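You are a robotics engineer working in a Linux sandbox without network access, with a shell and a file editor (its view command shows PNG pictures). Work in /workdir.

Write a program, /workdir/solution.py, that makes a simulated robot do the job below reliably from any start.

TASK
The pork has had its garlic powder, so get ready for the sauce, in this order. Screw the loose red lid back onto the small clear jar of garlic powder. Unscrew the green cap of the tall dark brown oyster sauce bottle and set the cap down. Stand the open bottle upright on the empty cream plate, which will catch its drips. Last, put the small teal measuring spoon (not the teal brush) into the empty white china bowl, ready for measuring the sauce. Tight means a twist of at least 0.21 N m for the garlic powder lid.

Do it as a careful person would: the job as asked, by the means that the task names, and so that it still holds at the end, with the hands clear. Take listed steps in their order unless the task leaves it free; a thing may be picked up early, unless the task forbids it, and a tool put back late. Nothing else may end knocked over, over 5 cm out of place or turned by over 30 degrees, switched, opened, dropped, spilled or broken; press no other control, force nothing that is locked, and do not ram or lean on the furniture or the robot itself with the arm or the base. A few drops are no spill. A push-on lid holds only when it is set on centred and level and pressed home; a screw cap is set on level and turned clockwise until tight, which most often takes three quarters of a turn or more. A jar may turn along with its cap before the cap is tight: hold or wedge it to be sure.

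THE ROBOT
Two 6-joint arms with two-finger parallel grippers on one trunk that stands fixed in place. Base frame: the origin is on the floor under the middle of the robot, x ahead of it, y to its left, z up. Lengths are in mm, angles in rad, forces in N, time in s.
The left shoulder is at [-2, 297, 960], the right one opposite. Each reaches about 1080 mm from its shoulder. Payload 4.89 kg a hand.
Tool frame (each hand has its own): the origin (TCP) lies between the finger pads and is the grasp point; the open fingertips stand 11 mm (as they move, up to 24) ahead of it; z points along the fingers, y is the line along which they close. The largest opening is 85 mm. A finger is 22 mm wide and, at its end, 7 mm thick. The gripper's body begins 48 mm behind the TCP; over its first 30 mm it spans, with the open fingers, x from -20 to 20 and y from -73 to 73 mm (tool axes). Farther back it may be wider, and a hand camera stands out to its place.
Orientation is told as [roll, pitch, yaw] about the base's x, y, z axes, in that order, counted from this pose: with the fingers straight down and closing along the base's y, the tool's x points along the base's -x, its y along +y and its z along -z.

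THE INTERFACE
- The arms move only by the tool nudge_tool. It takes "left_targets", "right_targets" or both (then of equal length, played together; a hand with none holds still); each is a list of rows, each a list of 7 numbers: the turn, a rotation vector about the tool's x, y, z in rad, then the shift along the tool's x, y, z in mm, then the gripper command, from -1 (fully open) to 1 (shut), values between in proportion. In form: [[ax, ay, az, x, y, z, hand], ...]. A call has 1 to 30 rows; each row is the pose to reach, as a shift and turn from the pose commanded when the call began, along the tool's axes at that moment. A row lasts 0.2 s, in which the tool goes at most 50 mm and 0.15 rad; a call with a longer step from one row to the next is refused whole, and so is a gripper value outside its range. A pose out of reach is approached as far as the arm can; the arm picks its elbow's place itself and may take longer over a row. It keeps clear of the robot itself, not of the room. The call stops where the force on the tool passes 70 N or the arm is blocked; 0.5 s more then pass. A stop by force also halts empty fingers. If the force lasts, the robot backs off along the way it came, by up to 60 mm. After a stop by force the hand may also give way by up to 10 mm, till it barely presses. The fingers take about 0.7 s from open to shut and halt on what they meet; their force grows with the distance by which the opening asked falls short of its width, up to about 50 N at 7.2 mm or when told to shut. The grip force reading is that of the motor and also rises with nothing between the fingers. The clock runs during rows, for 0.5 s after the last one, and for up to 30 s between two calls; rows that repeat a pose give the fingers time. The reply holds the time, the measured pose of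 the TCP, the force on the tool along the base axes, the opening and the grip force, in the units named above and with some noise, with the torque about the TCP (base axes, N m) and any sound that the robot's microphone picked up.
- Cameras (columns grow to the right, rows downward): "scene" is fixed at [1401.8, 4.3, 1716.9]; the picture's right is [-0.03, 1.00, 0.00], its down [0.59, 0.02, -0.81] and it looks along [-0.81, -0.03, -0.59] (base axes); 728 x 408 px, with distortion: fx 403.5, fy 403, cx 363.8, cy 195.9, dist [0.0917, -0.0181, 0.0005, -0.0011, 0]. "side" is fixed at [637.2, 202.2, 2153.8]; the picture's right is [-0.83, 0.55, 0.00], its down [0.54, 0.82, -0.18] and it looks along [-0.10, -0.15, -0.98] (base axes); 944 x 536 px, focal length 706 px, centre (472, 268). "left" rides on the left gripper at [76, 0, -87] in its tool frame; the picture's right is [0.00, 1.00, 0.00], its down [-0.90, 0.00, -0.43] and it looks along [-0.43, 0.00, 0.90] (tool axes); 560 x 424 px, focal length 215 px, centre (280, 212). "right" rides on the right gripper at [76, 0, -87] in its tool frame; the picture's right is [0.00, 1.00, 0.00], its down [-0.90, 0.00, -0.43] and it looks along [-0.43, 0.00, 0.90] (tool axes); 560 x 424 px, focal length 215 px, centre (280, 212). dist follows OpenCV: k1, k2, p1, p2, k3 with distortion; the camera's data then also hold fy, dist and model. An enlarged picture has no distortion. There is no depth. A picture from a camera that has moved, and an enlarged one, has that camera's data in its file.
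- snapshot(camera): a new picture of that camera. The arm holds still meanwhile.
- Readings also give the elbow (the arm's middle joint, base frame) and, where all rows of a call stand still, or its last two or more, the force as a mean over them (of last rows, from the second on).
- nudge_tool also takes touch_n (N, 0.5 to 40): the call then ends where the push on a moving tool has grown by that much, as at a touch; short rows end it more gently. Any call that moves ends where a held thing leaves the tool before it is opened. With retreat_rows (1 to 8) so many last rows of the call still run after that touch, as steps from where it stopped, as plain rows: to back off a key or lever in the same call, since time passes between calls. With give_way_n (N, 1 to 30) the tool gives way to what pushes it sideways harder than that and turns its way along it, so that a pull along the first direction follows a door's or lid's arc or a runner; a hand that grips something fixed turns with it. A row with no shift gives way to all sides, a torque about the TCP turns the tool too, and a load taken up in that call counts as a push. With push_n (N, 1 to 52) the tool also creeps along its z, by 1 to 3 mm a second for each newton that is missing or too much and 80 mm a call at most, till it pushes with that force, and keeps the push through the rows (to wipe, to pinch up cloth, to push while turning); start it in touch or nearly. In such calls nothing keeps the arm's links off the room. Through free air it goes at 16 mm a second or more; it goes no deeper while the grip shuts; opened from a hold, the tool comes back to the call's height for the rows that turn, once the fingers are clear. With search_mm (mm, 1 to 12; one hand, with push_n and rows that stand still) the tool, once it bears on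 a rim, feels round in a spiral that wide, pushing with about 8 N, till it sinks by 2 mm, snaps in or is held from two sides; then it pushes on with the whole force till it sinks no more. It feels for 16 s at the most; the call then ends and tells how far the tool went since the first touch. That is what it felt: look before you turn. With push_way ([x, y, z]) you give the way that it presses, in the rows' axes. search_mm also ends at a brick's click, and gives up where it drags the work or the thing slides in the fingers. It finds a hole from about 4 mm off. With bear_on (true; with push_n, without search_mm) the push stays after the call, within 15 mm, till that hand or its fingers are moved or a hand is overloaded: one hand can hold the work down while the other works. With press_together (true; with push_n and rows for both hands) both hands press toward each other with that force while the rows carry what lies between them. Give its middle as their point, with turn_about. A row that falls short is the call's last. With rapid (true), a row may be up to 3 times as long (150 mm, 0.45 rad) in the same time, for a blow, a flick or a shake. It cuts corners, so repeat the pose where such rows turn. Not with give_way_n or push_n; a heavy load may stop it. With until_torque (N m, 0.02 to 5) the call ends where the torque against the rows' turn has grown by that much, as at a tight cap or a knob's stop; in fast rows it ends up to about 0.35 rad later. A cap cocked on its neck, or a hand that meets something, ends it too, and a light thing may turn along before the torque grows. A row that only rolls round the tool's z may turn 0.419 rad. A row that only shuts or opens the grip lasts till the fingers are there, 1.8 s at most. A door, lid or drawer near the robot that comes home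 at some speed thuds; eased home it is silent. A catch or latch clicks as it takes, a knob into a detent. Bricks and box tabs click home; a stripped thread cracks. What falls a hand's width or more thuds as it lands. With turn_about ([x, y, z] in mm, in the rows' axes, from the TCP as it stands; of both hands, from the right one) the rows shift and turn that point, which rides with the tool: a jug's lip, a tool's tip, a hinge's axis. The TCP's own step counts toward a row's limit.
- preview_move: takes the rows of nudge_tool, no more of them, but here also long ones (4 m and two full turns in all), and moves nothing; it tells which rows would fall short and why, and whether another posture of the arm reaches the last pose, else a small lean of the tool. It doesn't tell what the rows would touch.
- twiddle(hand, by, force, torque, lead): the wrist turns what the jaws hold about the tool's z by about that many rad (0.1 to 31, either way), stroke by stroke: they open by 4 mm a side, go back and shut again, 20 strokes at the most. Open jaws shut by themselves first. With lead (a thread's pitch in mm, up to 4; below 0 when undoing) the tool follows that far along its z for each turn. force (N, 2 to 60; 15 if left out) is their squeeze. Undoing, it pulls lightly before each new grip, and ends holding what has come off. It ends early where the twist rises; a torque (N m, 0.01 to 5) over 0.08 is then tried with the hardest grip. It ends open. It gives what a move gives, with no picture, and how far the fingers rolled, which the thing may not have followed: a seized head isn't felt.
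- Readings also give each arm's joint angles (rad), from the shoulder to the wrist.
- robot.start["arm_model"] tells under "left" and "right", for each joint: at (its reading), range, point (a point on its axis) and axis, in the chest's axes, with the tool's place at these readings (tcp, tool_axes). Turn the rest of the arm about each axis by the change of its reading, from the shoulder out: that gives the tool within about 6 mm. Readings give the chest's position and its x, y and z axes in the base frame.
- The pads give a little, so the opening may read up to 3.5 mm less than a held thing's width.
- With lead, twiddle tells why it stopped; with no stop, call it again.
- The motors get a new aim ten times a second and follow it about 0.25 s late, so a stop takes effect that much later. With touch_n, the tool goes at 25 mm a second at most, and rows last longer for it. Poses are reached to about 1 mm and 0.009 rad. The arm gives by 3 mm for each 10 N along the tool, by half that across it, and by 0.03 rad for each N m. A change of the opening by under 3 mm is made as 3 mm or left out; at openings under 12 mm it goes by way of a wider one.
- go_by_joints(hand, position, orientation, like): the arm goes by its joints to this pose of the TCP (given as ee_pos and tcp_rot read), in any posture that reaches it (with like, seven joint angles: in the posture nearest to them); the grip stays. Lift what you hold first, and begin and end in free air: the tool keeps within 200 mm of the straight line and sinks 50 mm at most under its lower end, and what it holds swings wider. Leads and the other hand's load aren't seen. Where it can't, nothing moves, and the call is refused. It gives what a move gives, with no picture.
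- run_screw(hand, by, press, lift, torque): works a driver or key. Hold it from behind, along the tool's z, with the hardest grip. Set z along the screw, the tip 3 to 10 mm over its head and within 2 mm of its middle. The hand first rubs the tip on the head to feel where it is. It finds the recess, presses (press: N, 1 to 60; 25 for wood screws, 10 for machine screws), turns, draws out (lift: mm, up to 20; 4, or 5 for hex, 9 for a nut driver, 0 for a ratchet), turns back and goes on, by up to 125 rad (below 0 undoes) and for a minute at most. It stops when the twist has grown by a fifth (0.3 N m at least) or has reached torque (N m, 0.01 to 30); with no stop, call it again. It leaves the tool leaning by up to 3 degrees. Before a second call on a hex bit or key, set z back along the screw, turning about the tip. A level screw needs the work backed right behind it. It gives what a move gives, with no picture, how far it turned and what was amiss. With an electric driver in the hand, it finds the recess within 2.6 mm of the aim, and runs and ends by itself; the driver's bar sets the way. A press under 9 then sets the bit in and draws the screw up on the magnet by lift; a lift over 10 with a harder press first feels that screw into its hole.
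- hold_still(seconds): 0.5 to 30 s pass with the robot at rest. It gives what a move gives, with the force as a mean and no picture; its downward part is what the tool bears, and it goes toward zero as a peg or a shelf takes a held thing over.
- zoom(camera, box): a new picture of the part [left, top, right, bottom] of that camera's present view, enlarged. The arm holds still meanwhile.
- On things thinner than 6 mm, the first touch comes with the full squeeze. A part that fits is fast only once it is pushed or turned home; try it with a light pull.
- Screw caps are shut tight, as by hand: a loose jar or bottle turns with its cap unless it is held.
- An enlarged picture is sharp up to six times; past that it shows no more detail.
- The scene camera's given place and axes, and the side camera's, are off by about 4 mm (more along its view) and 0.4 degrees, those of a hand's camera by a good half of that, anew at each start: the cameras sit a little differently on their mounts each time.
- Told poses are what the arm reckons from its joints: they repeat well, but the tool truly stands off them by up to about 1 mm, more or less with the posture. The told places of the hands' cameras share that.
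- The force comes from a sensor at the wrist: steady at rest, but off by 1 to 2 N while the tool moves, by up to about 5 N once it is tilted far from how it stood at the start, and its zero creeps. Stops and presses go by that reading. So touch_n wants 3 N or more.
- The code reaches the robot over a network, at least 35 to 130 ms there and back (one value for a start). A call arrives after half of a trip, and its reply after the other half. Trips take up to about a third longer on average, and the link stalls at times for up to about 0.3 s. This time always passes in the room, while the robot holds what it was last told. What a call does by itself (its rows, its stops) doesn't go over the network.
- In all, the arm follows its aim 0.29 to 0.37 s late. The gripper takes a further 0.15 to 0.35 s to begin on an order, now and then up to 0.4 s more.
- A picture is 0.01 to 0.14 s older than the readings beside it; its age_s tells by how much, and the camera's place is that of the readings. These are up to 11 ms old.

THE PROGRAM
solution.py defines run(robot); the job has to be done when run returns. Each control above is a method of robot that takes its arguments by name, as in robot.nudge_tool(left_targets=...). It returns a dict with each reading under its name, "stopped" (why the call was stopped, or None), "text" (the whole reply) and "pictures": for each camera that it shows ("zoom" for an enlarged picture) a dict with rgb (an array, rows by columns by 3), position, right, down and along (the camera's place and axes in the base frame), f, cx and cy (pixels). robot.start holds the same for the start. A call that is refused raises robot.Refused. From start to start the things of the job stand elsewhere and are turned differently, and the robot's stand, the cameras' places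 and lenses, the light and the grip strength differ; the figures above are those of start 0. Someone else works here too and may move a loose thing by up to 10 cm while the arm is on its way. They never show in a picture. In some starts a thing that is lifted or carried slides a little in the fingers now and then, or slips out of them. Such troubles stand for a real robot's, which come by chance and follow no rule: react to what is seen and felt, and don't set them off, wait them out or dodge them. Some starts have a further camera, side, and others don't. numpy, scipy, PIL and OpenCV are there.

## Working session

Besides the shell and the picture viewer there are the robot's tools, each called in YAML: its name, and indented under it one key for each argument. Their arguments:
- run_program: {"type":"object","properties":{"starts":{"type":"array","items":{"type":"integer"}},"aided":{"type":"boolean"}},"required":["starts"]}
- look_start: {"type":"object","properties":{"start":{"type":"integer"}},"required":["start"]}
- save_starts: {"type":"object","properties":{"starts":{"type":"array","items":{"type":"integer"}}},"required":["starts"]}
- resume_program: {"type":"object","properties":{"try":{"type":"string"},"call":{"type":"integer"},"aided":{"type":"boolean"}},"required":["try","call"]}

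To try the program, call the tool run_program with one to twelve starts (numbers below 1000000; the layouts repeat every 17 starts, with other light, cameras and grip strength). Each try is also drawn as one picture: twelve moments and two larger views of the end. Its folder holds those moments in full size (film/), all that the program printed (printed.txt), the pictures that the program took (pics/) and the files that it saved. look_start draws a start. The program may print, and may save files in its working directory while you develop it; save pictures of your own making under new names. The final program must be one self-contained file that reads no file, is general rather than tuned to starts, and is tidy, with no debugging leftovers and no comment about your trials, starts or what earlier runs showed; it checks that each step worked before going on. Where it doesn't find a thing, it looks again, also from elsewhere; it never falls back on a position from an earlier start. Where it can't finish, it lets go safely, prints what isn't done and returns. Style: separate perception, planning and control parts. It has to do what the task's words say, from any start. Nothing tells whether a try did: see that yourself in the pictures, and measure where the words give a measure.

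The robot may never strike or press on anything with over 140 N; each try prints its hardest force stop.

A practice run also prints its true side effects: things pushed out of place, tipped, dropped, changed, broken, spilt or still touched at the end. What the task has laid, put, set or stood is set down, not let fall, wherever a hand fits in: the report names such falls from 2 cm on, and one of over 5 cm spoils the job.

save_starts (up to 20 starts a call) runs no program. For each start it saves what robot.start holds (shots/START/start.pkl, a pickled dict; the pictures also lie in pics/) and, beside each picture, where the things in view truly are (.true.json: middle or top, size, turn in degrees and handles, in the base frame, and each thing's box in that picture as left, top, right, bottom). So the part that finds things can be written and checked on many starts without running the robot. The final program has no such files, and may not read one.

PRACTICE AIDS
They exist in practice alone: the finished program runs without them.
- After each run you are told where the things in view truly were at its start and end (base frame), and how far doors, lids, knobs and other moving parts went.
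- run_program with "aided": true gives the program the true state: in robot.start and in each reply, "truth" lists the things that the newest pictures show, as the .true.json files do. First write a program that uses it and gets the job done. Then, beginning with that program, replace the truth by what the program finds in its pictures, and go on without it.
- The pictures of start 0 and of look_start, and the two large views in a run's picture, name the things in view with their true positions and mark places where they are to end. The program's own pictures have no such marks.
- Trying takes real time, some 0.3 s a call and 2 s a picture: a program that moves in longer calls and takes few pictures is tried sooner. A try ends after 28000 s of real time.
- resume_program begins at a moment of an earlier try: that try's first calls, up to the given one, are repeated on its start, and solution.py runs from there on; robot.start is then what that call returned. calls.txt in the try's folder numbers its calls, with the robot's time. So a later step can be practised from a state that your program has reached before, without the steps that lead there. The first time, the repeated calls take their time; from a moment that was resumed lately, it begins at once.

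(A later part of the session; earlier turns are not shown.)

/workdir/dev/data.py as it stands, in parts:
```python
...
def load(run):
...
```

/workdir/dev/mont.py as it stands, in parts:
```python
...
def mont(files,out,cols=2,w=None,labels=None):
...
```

```bash
cd /workdir; cat dev/hooks.py dev/collect.py dev/data.py dev/mont.py dev/build.py dev/p.sh
```

```text
# ---------------- development hooks (never in the final program) ----------------
import json as _json, pickle as _pickle, os as _os
class Spy:
    def __init__(s, robot, verbose=True):
        s.r=robot; s.start=robot.start; s.Refused=robot.Refused; s.truth={}; s.n=0; s.verbose=verbose; s.tag=''; s.shots=[]; s.last=robot.start; s.src=''
        s._note(robot.start)
        s.keep('start',robot.start)
    def _note(s,rep):
        for x in rep.get('truth') or []: s.truth[x['name']]=x
    def keep(s,tag,rep):
        for c,p in rep['pictures'].items():
            q={k:v for k,v in p.items() if k!='rgb'}
            name=f'shot_{s.n:03d}_{c}.jpg'
            q.update(tag=tag,call=s.n,cam=c,src=getattr(s,'src',c) if c=='zoom' else c,truth=dict(s.truth),readings={k:v for k,v in getattr(s,'last',s.start).items() if k.startswith(('left_','right_'))},hash=int(p['rgb'].astype(np.int64).sum()))
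            s.shots.append(q)
        _pickle.dump(s.shots,open('shots.pkl','wb'))
    def __getattr__(s,name):
        f=getattr(s.r,name)
        def g(**kw):
            rep=f(**kw); s.n+=1; s._note(rep)
            if 'left_ee_pos' in rep: s.last=rep
            if name in('snapshot','zoom'):
                s.src=kw['camera']; s.keep(s.tag,rep)
                if s.verbose: print(f'  [{s.n}] {name} {kw["camera"]} {s.tag}')
            elif s.verbose and 'left_ee_pos' in rep:
                h='left' if 'left_targets' in kw else 'right'
                o={k:v for k,v in kw.items() if not k.endswith('targets')}
                st=(rep['stopped'] or '').replace('the force on the tool changed by as much as was asked','touch').split('; the commanded')[0].replace('stopped in ','')
                extra=[l for l in rep['text'].split('\n') if not l.startswith(('left','right','chest','t:','stopped'))]
                print(f'  [{s.n}] t{rep["t"]} {h[0]} n{len(kw.get(h+"_targets",[]))} p{rep[h+"_ee_pos"]} r{rep[h+"_tcp_rot"]} F{rep[h+"_ft_force"]} T{rep[h+"_ft_torque"]} g{rep[h+"_finger_gap"]}/{rep[h+"_grip_force"]}'.replace(', ',' '),o or '',st,extra or '')
            return rep
        return g
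TN={'jar':'garlic powder jar','lid':'garlic powder lid','bottle':'oyster sauce bottle','cap':'oyster sauce cap','plate':'flowered plate','bowl':'white bowl','spoon':'teal measuring spoon','pork bowl':'frosted glass bowl','brush':'teal pastry brush'}
def _proj(pic,P):
    P=np.asarray(P,float)-pic['position']
    return pic['cx']+pic['f']*(P@pic['right'])/(P@pic['along']), pic['cy']+pic['f']*(P@pic['down'])/(P@pic['along']), P@pic['along']
def run(robot):
    spy=Spy(robot,False); link=Link(spy); places={}
    def upd():
        for k,n in TN.items():
            if n in spy.truth: places[k]=np.array(spy.truth[n]['centre'][:2])
    upd(); chest=np.array(robot.start['chest position'])
    L,R=[Hand(link,s,Planner(robot.start['arm_model'][s],chest,places)) for s in('left','right')]
    def snap(c,tag):
        spy.tag=tag; p=link.call('snapshot',camera=c)['pictures'][c]; upd(); return p
    def zoom(hand,P,rad,tag):
        q=hand.pose; A=tool_axes(q)
        pic=dict(position=q[:3]+A@[76,0,-87],right=A@[0,1,0],down=A@[-.9026,0,-.4305],along=A@[-.4305,0,.9026],f=215.4,cx=280,cy=212)
        u,v,d=_proj(pic,P); h=max(36,215.4*rad/d*1.1)
        spy.tag=tag; link.call('zoom',camera=hand.side,box=[int(max(0,u-h*1.32)),int(max(0,v-h)),int(min(560,u+h*1.32)),int(min(424,v+h))]); upd()
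    L.travel(make_pose((400,330),1330)); snap('left','park')
    R.travel(make_pose((590,-130),1310)); snap('right','survey'); snap('scene','survey')
    zoom(R,[*places['bottle'],1211],45,'cap_far')
    zoom(R,[*places['jar'],1000],70,'jar_far')
    lid=places['lid']
    R.travel(R.plan.viewpoint(lid,[1200,1250],0,85,0.0)); zoom(R,[*lid,925],50,'lid_high')
    a,b=R.plan.half_turn(lid,[1030,1090,1150,1240],0.3)
    R.travel(a); zoom(R,[*places['lid'],925],50,'lid_a'); R.travel(b); zoom(R,[*places['lid'],925],50,'lid_b'); snap('right','lid_wide')
    R.travel(R.plan.viewpoint(places['jar'],[1075,1120,1180,1250],66,85,R.told[5])); zoom(R,[*places['jar'],1015],58,'jar_near'); snap('right','jar_wide'); snap('scene','jar_scene')
    R.travel(R.plan.viewpoint(places['bottle'],[1260],-30,85,0.5) if distance(places['bottle'],(60,-420))<720 else make_pose(places['bottle']-60*heading(0.7),1260,0.7)); zoom(R,[*places['bottle'],1211],35,'cap_near')
    R.travel(R.plan.outlook(places['plate']-[0,60],1240)); snap('right','plate')
    R.travel(R.plan.outlook(places['bowl'],1130)); snap('right','bowl')
    R.travel(R.plan.outlook(places['spoon'],1110))
    snap('right','spoon_wide'); zoom(R,[*places['spoon'],920],85,'spoon')
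import pickle,glob,cv2,numpy as np,os
def load(run):
    S=pickle.load(open(f'{run}/shots.pkl','rb'))
    files=[f for f in sorted(glob.glob(f'{run}/pics/*.png')) if not os.path.basename(f).startswith('000_')]
    k=0
    for s in S:
        if s['call']==0: s['file']=f'{run}/pics/000_{s["cam"]}.png'
        else:
            s['file']=files[k] if k<len(files) else None; k+=1
        s['run']=run
    return S
def rgb(s):
    if 'rgb' not in s: s=dict(s); s['rgb']=cv2.imread(s['file'])[:,:,::-1].copy()
    return s
import sys,cv2,numpy as np
def mont(files,out,cols=2,w=None,labels=None):
    ims=[cv2.imread(f) if isinstance(f,str) else f for f in files]
    if w: ims=[cv2.resize(i,(w,int(i.shape[0]*w/i.shape[1])),interpolation=cv2.INTER_AREA if w<i.shape[1] else cv2.INTER_CUBIC) for i in ims]
    H=max(i.shape[0] for i in ims);W=max(i.shape[1] for i in ims)
    rows=(len(ims)+cols-1)//cols
    M=np.zeros((rows*H,cols*W,3),np.uint8)
    for k,i in enumerate(ims):
        r,c=divmod(k,cols);M[r*H:r*H+i.shape[0],c*W:c*W+i.shape[1]]=i
        if labels: cv2.putText(M,str(labels[k]),(c*W+4,r*H+18),0,0.6,(0,255,255),2)
    cv2.imwrite(out,M)
if __name__=='__main__':
    mont(sys.argv[4:],sys.argv[1],int(sys.argv[2]),int(sys.argv[3]) or None,labels=[f.split('/')[-1][:-4] for f in sys.argv[4:]])
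import sys,glob
src=''.join(open(f).read() for f in sorted(glob.glob('/workdir/dev/parts/*.py')))
for f in sys.argv[1:]: src+=open(f'/workdir/dev/{f}.py').read()
open('/workdir/solution.py','w').write(src.rstrip('\n')+'\n')
compile(src,'solution','exec')
#!/bin/bash
# show the last run's print, shortened
R=$(ls -d /workdir/runs/* | tail -1); echo $R
sed -e 's/ q \[[^]]*\]//' -e "s/'foot_top_z'.*//" -e 's/STOP None//' -e "s/TRUTH //" -e "s/'//g" $R/printed.txt | sed -e "s#; the commanded pose.*##" -e "s#the force on the tool changed by as much as was asked#touch#" | cut -c1-${1:-190}
```

```bash
cd /workdir; python3 - <<'E'
import sys; sys.path.insert(0,'dev')
from data import *; from mont import mont
import glob
for tag in ['survey','bowl','plate','spoon_wide','spoon']:
    fs=[];lb=[]
    for r in sorted(glob.glob('runs/012_*')):
        for s in load(r):
            if s['tag']==tag and s['cam']!='scene': fs.append(s['file']); lb.append(r[-2:])
    mont(fs,f'view/m_{tag}.png',3,560,lb)
E
```

```text
(no output)
```

View /workdir/view/m_survey.png

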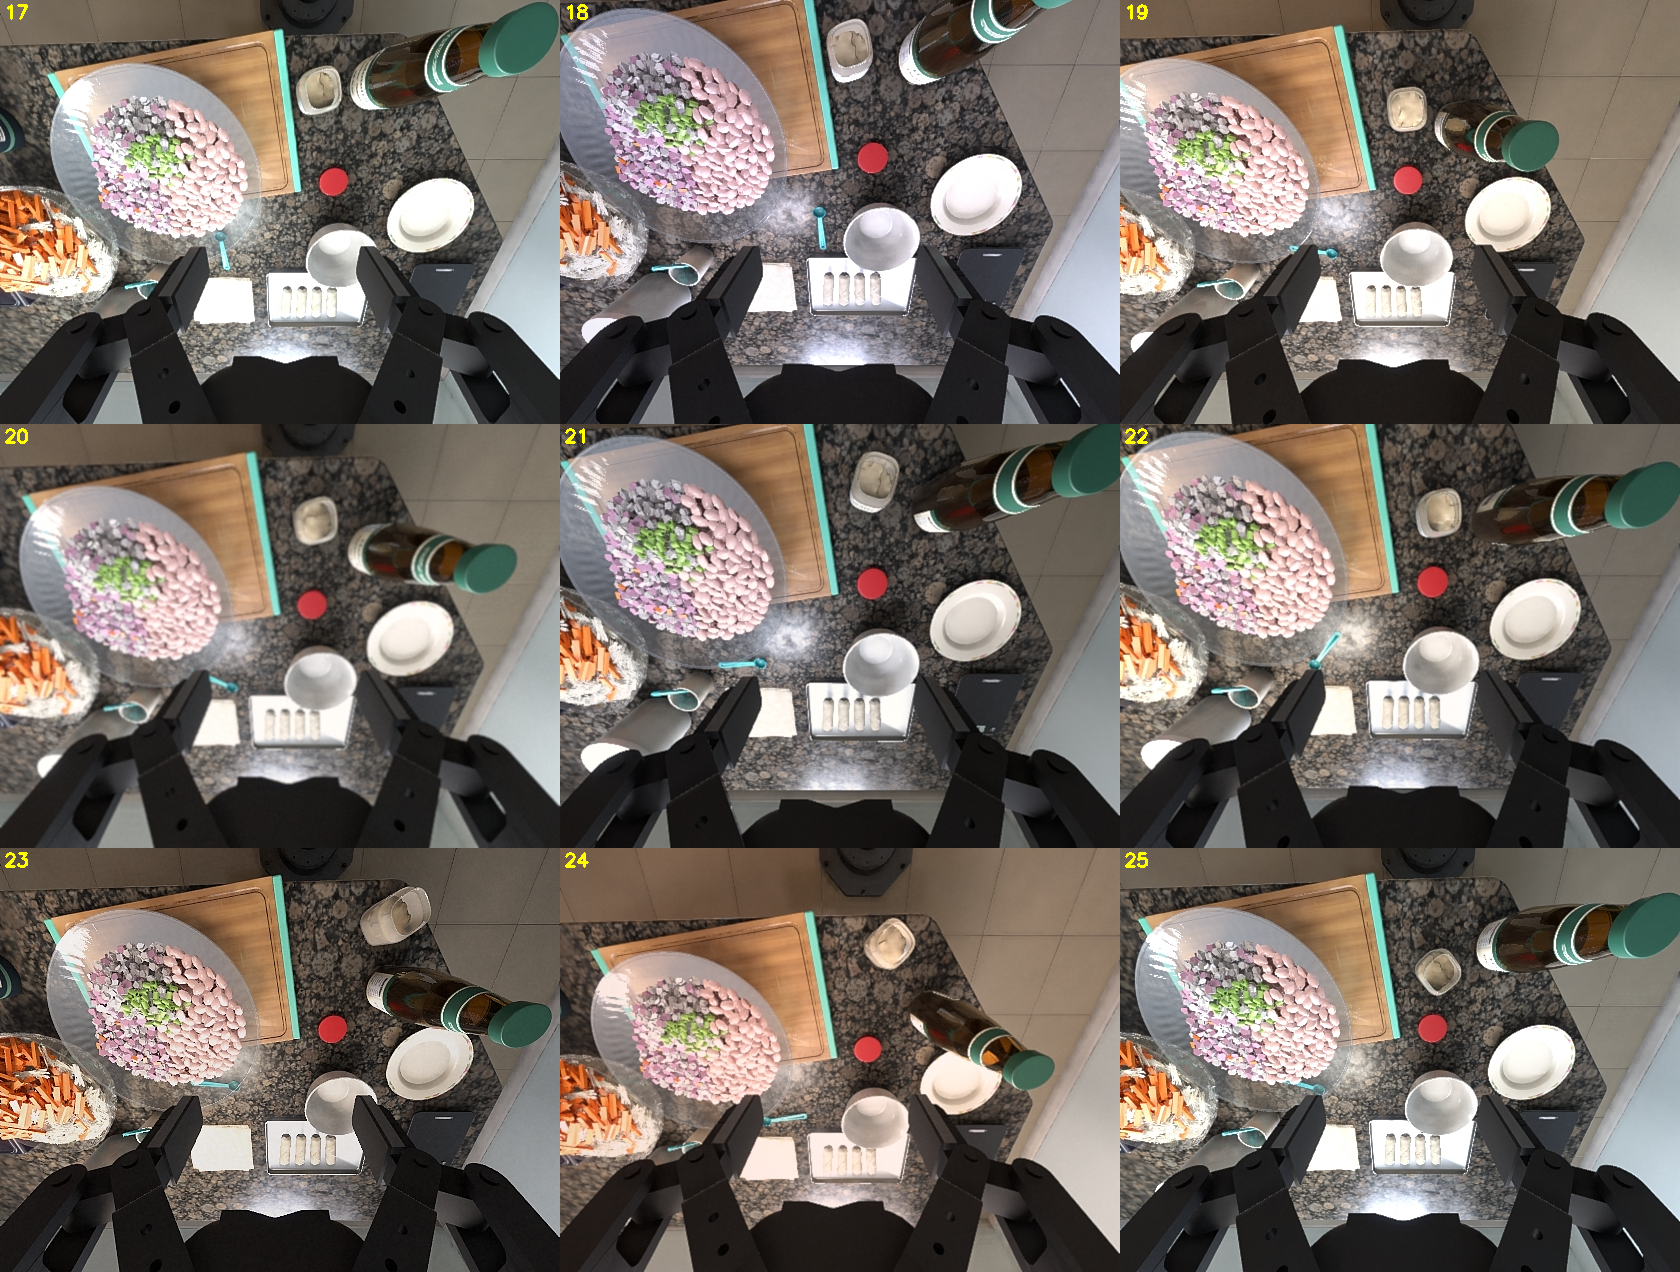

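View /workdir/view/m_bowl.png

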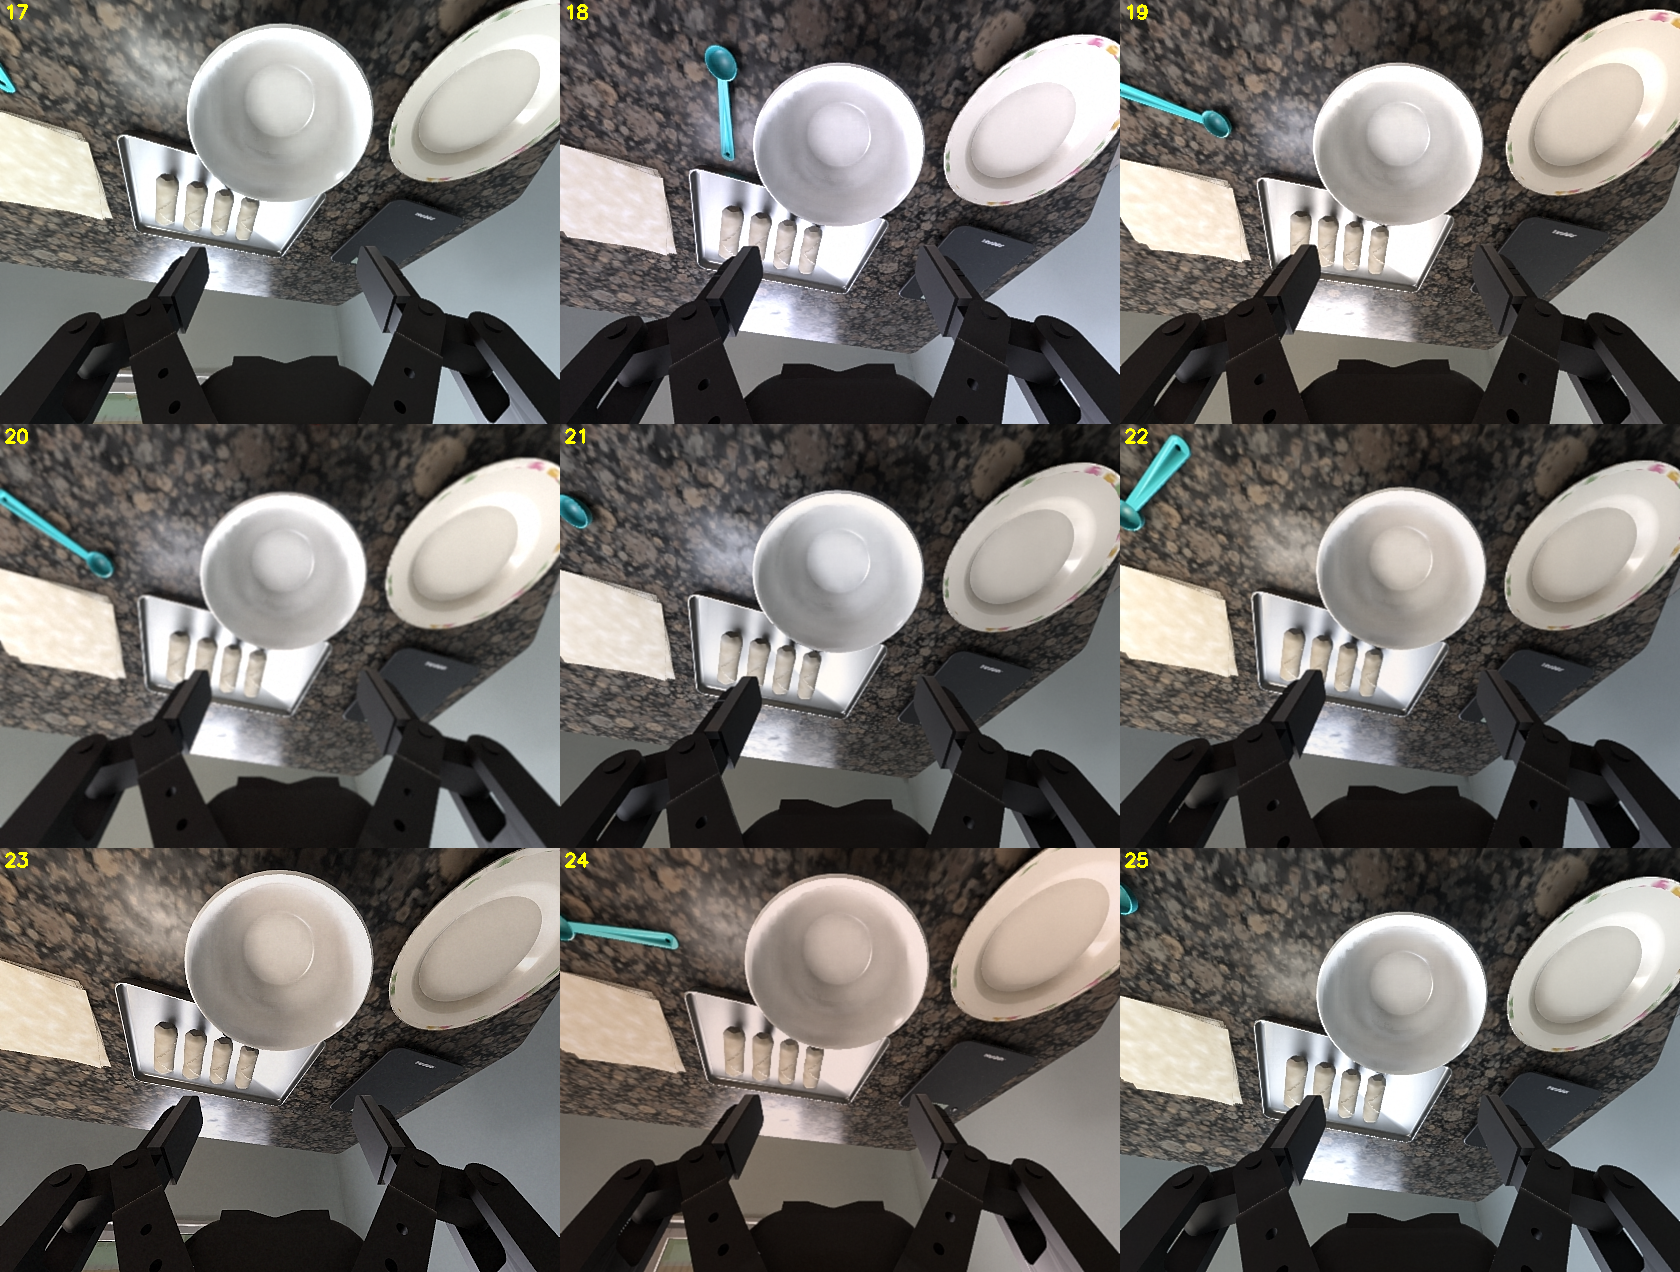

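View /workdir/view/m_spoon.png

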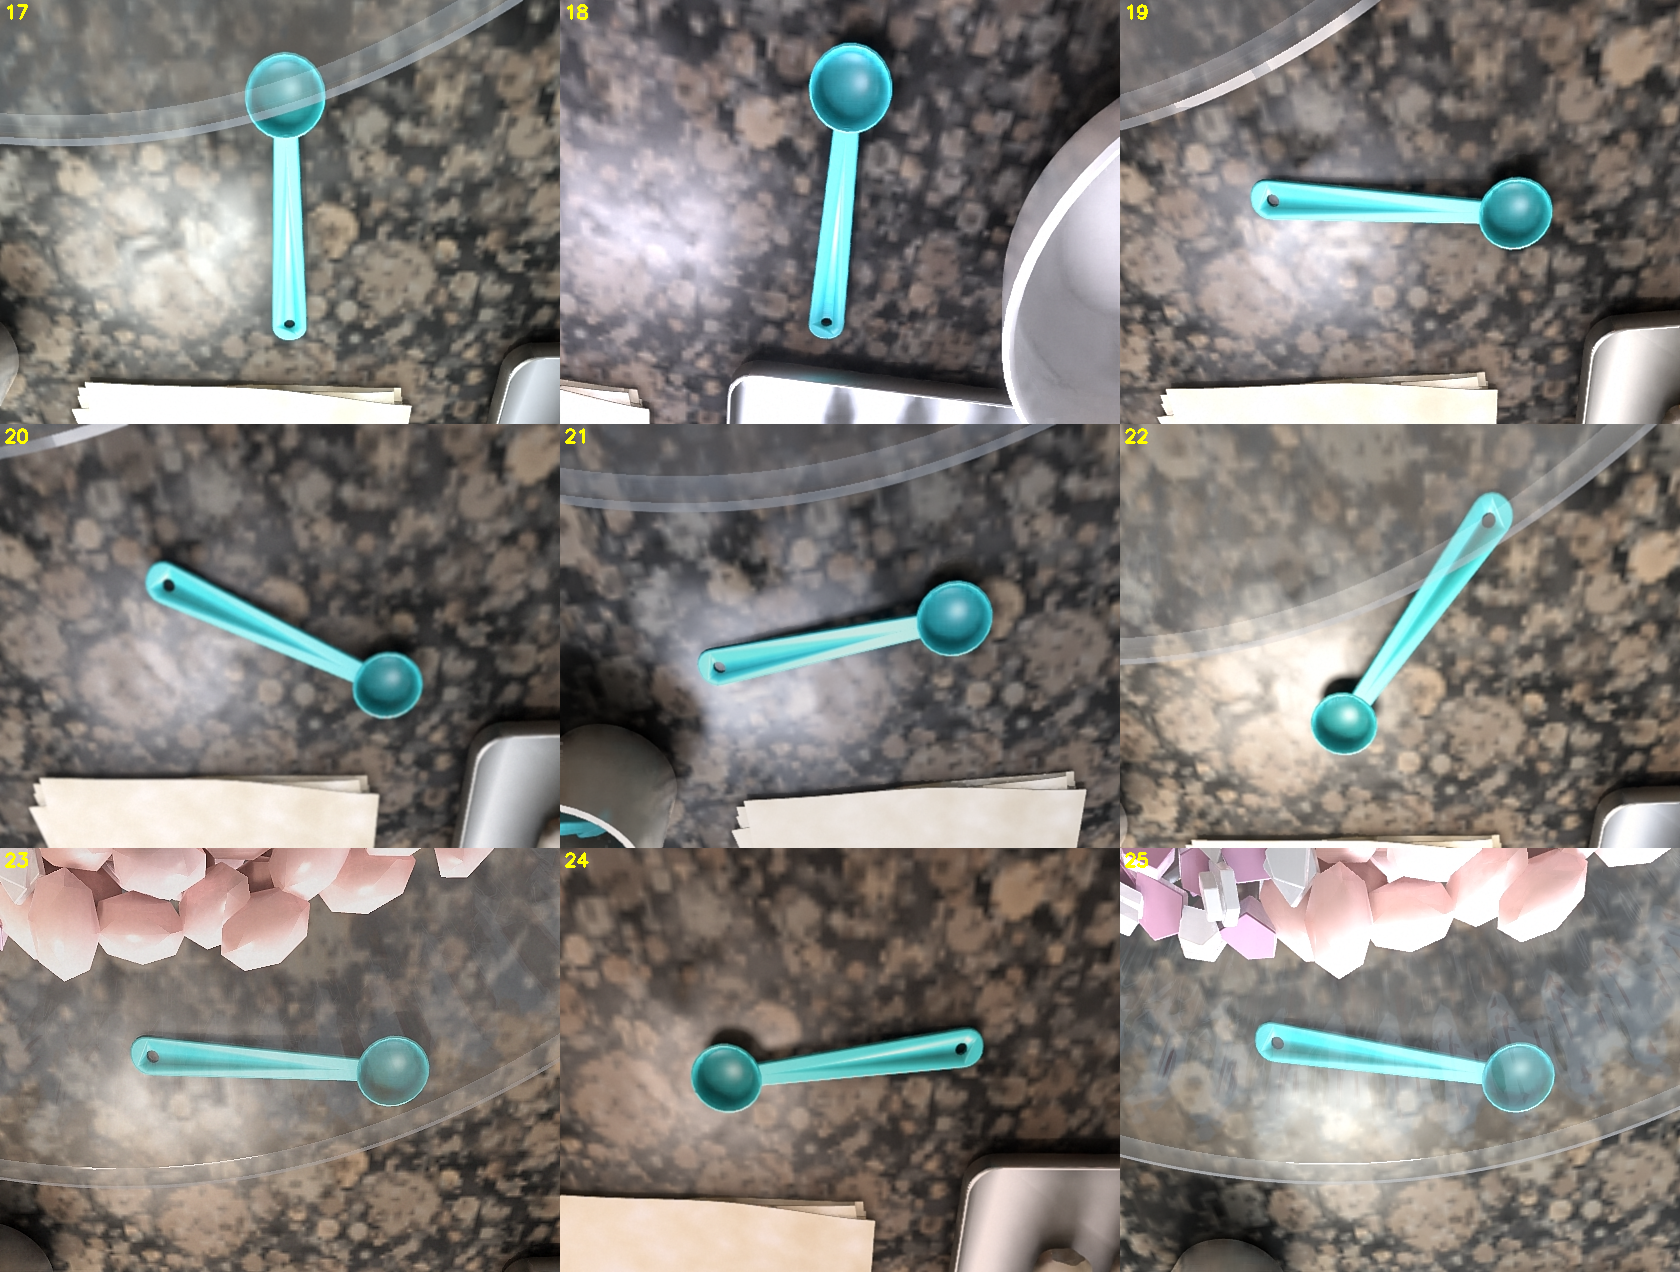

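```bash
cd /workdir; python3 - <<'E'
import sys; sys.path.insert(0,'dev')
from data import *; from mont import mont
import glob
for tag in ['jar_near','jar_wide','cap_near','park','lid_a']:
    fs=[];lb=[]
    for r in sorted(glob.glob('runs/012_*')):
        for s in load(r):
            if s['tag']==tag and s['cam']!='scene': fs.append(s['file']); lb.append(r[-2:])
    mont(fs,f'view/m_{tag}.png',3,500 if tag!='jar_near' else 560,lb)
fs=[];lb=[]
for r in sorted(glob.glob('runs/012_*'))[:6]:
    for s in load(r):
        if s['tag']=='start' and s['cam']=='scene': fs.append(s['file']); lb.append(r[-2:])
mont(fs,f'view/m_scene.png',2,728,lb)
E
```

```text
(no output)
```

View /workdir/view/m_jar_near.png

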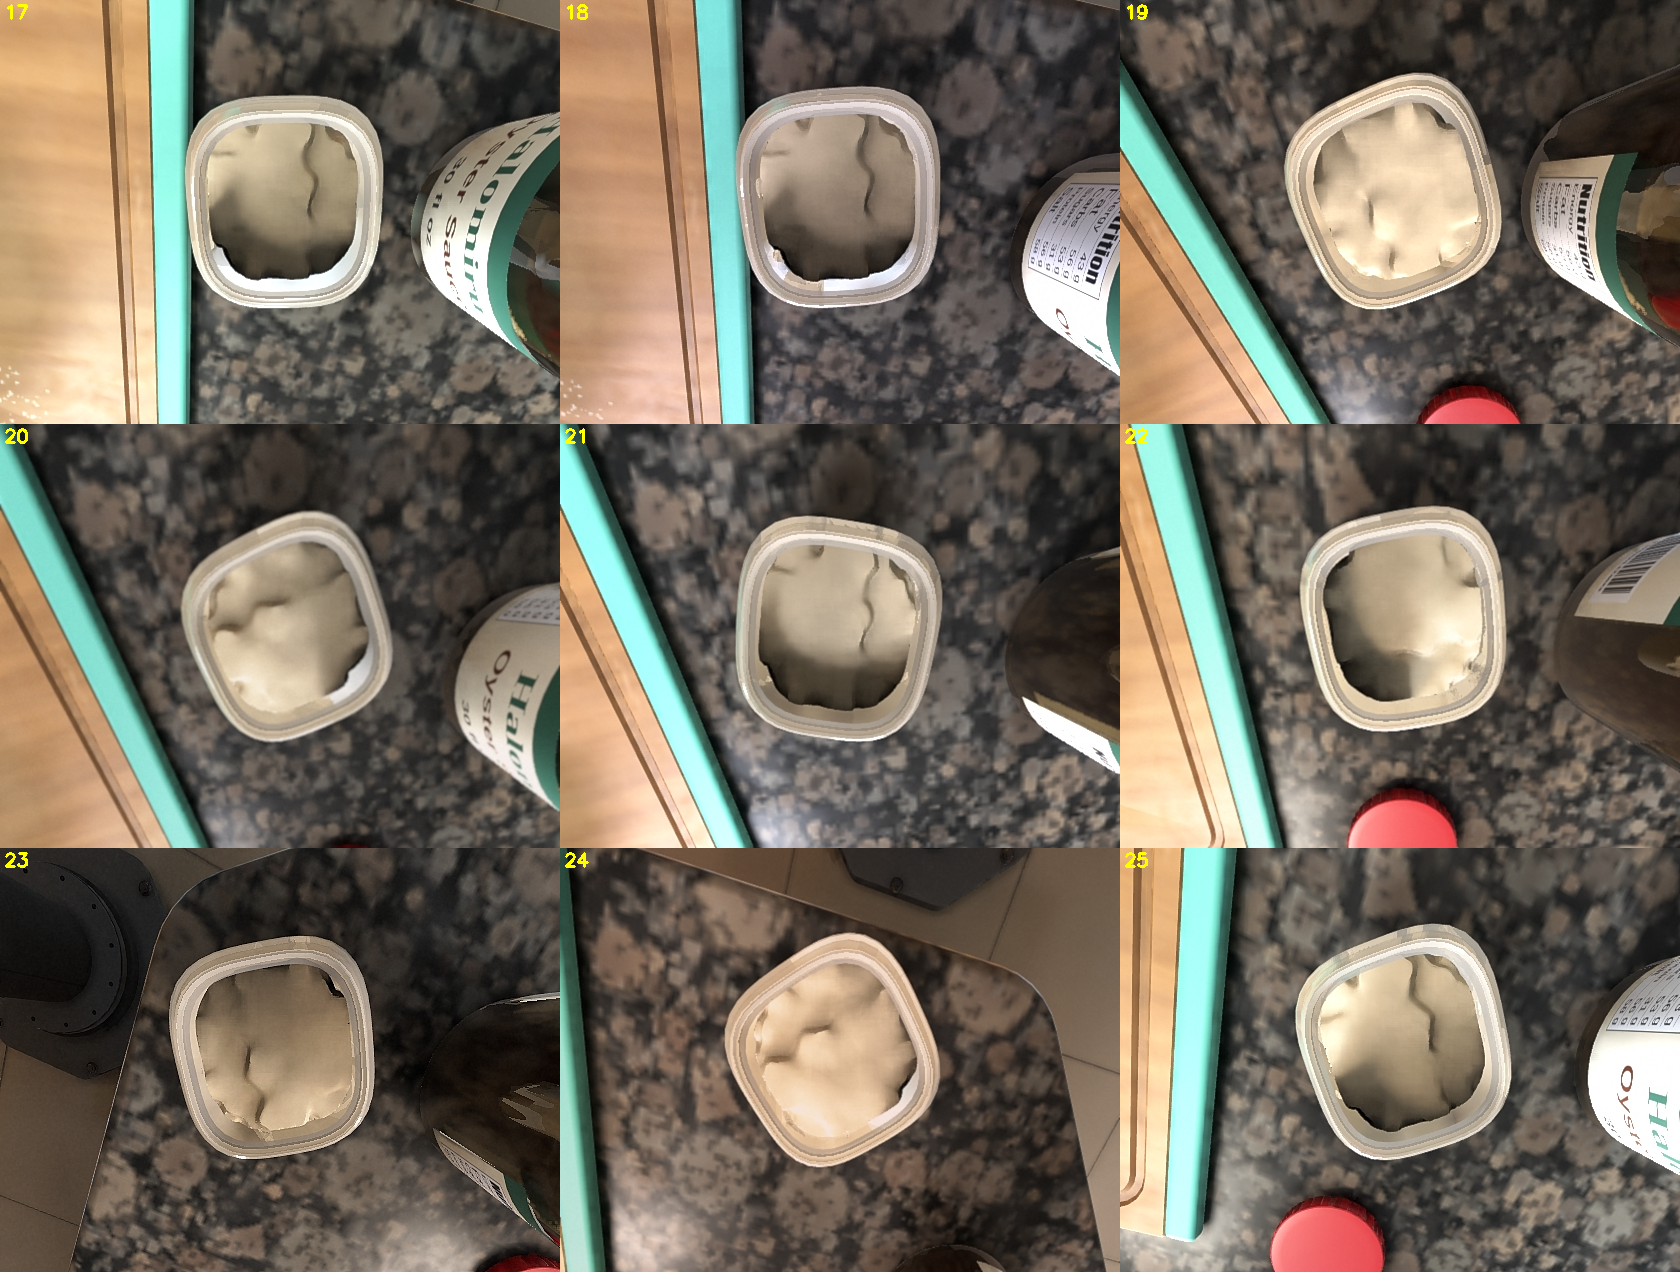

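View /workdir/view/m_scene.png

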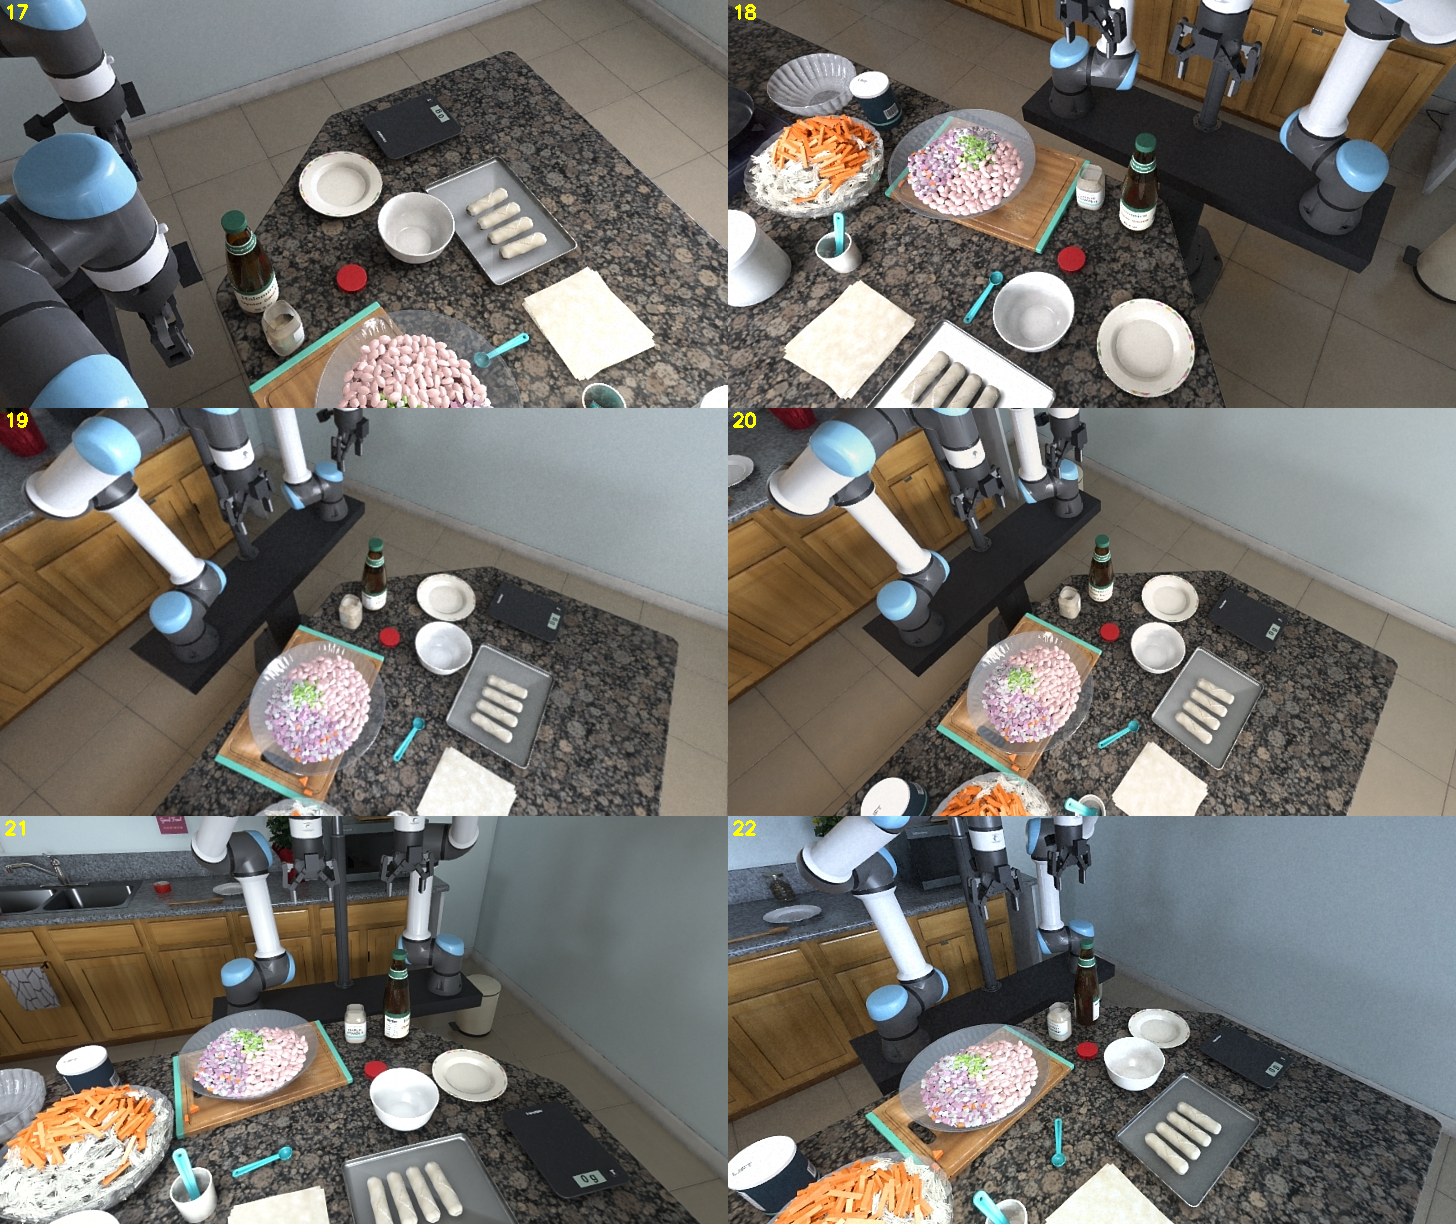

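```bash
cd /workdir; python3 - <<'E'
import sys; sys.path.insert(0,'dev')
from data import *; from mont import mont
import glob
fs=['runs/003_start0/pics/012_right.png'];lb=['held']
for r in ['runs/012_start18','runs/012_start20']:
    for s in load(r):
        if s['tag'] in('lid_a','lid_high','cap_near','cap_far') : fs.append(s['file']); lb.append(r[-2:]+s['tag'])
mont(fs,f'view/m.png',3,560,lb)
E
ls runs/003_start0/pics; cat shots/3/pics/000_scene.true.json | python3 -c "
import json,sys
d=json.load(sys.stdin)
for t in (d if isinstance(d,list) else d.get('things',d)): print({k:v for k,v in t.items() if k!='box'})"
```

```text
000_left.json
000_left.png
000_right.json
000_right.png
000_scene.json
000_scene.png
000_side.json
000_side.png
006_right.json
006_right.png
012_right.json
012_right.png
013_zoom.json
013_zoom.png
015_zoom.json
015_zoom.png
020_zoom.json
020_zoom.png
022_zoom.json
022_zoom.png
025_zoom.json
025_zoom.png
027_zoom.json
027_zoom.png
029_zoom.json
029_zoom.png
{'name': 'garlic powder jar', 'centre': [496.0, -72.0, 970.0], 'size': [66.0, 66.0, 112.0], 'yaw': -167.0, 'tilt': 0, 'foot_top_z': [914.0, 1026.0]}
{'name': 'oyster sauce bottle', 'centre': [541.0, 46.0, 1061.0], 'size': [84.0, 84.0, 294.0], 'yaw': 25.0, 'tilt': 0, 'foot_top_z': [914.0, 1208.0]}
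{'name': 'flowered plate', 'centre': [750.0, 180.0, 926.0], 'size': [200.0, 200.0, 24.0], 'yaw': 90.0, 'tilt': 0, 'foot_top_z': [914.0, 938.0]}
{'name': 'teal measuring spoon', 'centre': [875.0, -309.0, 917.0], 'size': [130.0, 31.0, 14.0], 'yaw': -115.0, 'tilt': 5, 'foot_top_z': [904.0, 930.0], 'handles': [[865.0, -329.0, 919.0]]}
{'name': 'white bowl', 'centre': [825.0, -40.0, 957.0], 'size': [164.0, 160.0, 87.0], 'yaw': 90.0, 'tilt': 0, 'foot_top_z': [914.0, 1001.0]}
{'name': 'oyster sauce cap', 'centre': [541.0, 46.0, 1204.0], 'size': [41.0, 41.0, 14.0], 'yaw': 25.0, 'tilt': 0, 'foot_top_z': [1197.0, 1211.0]}
```

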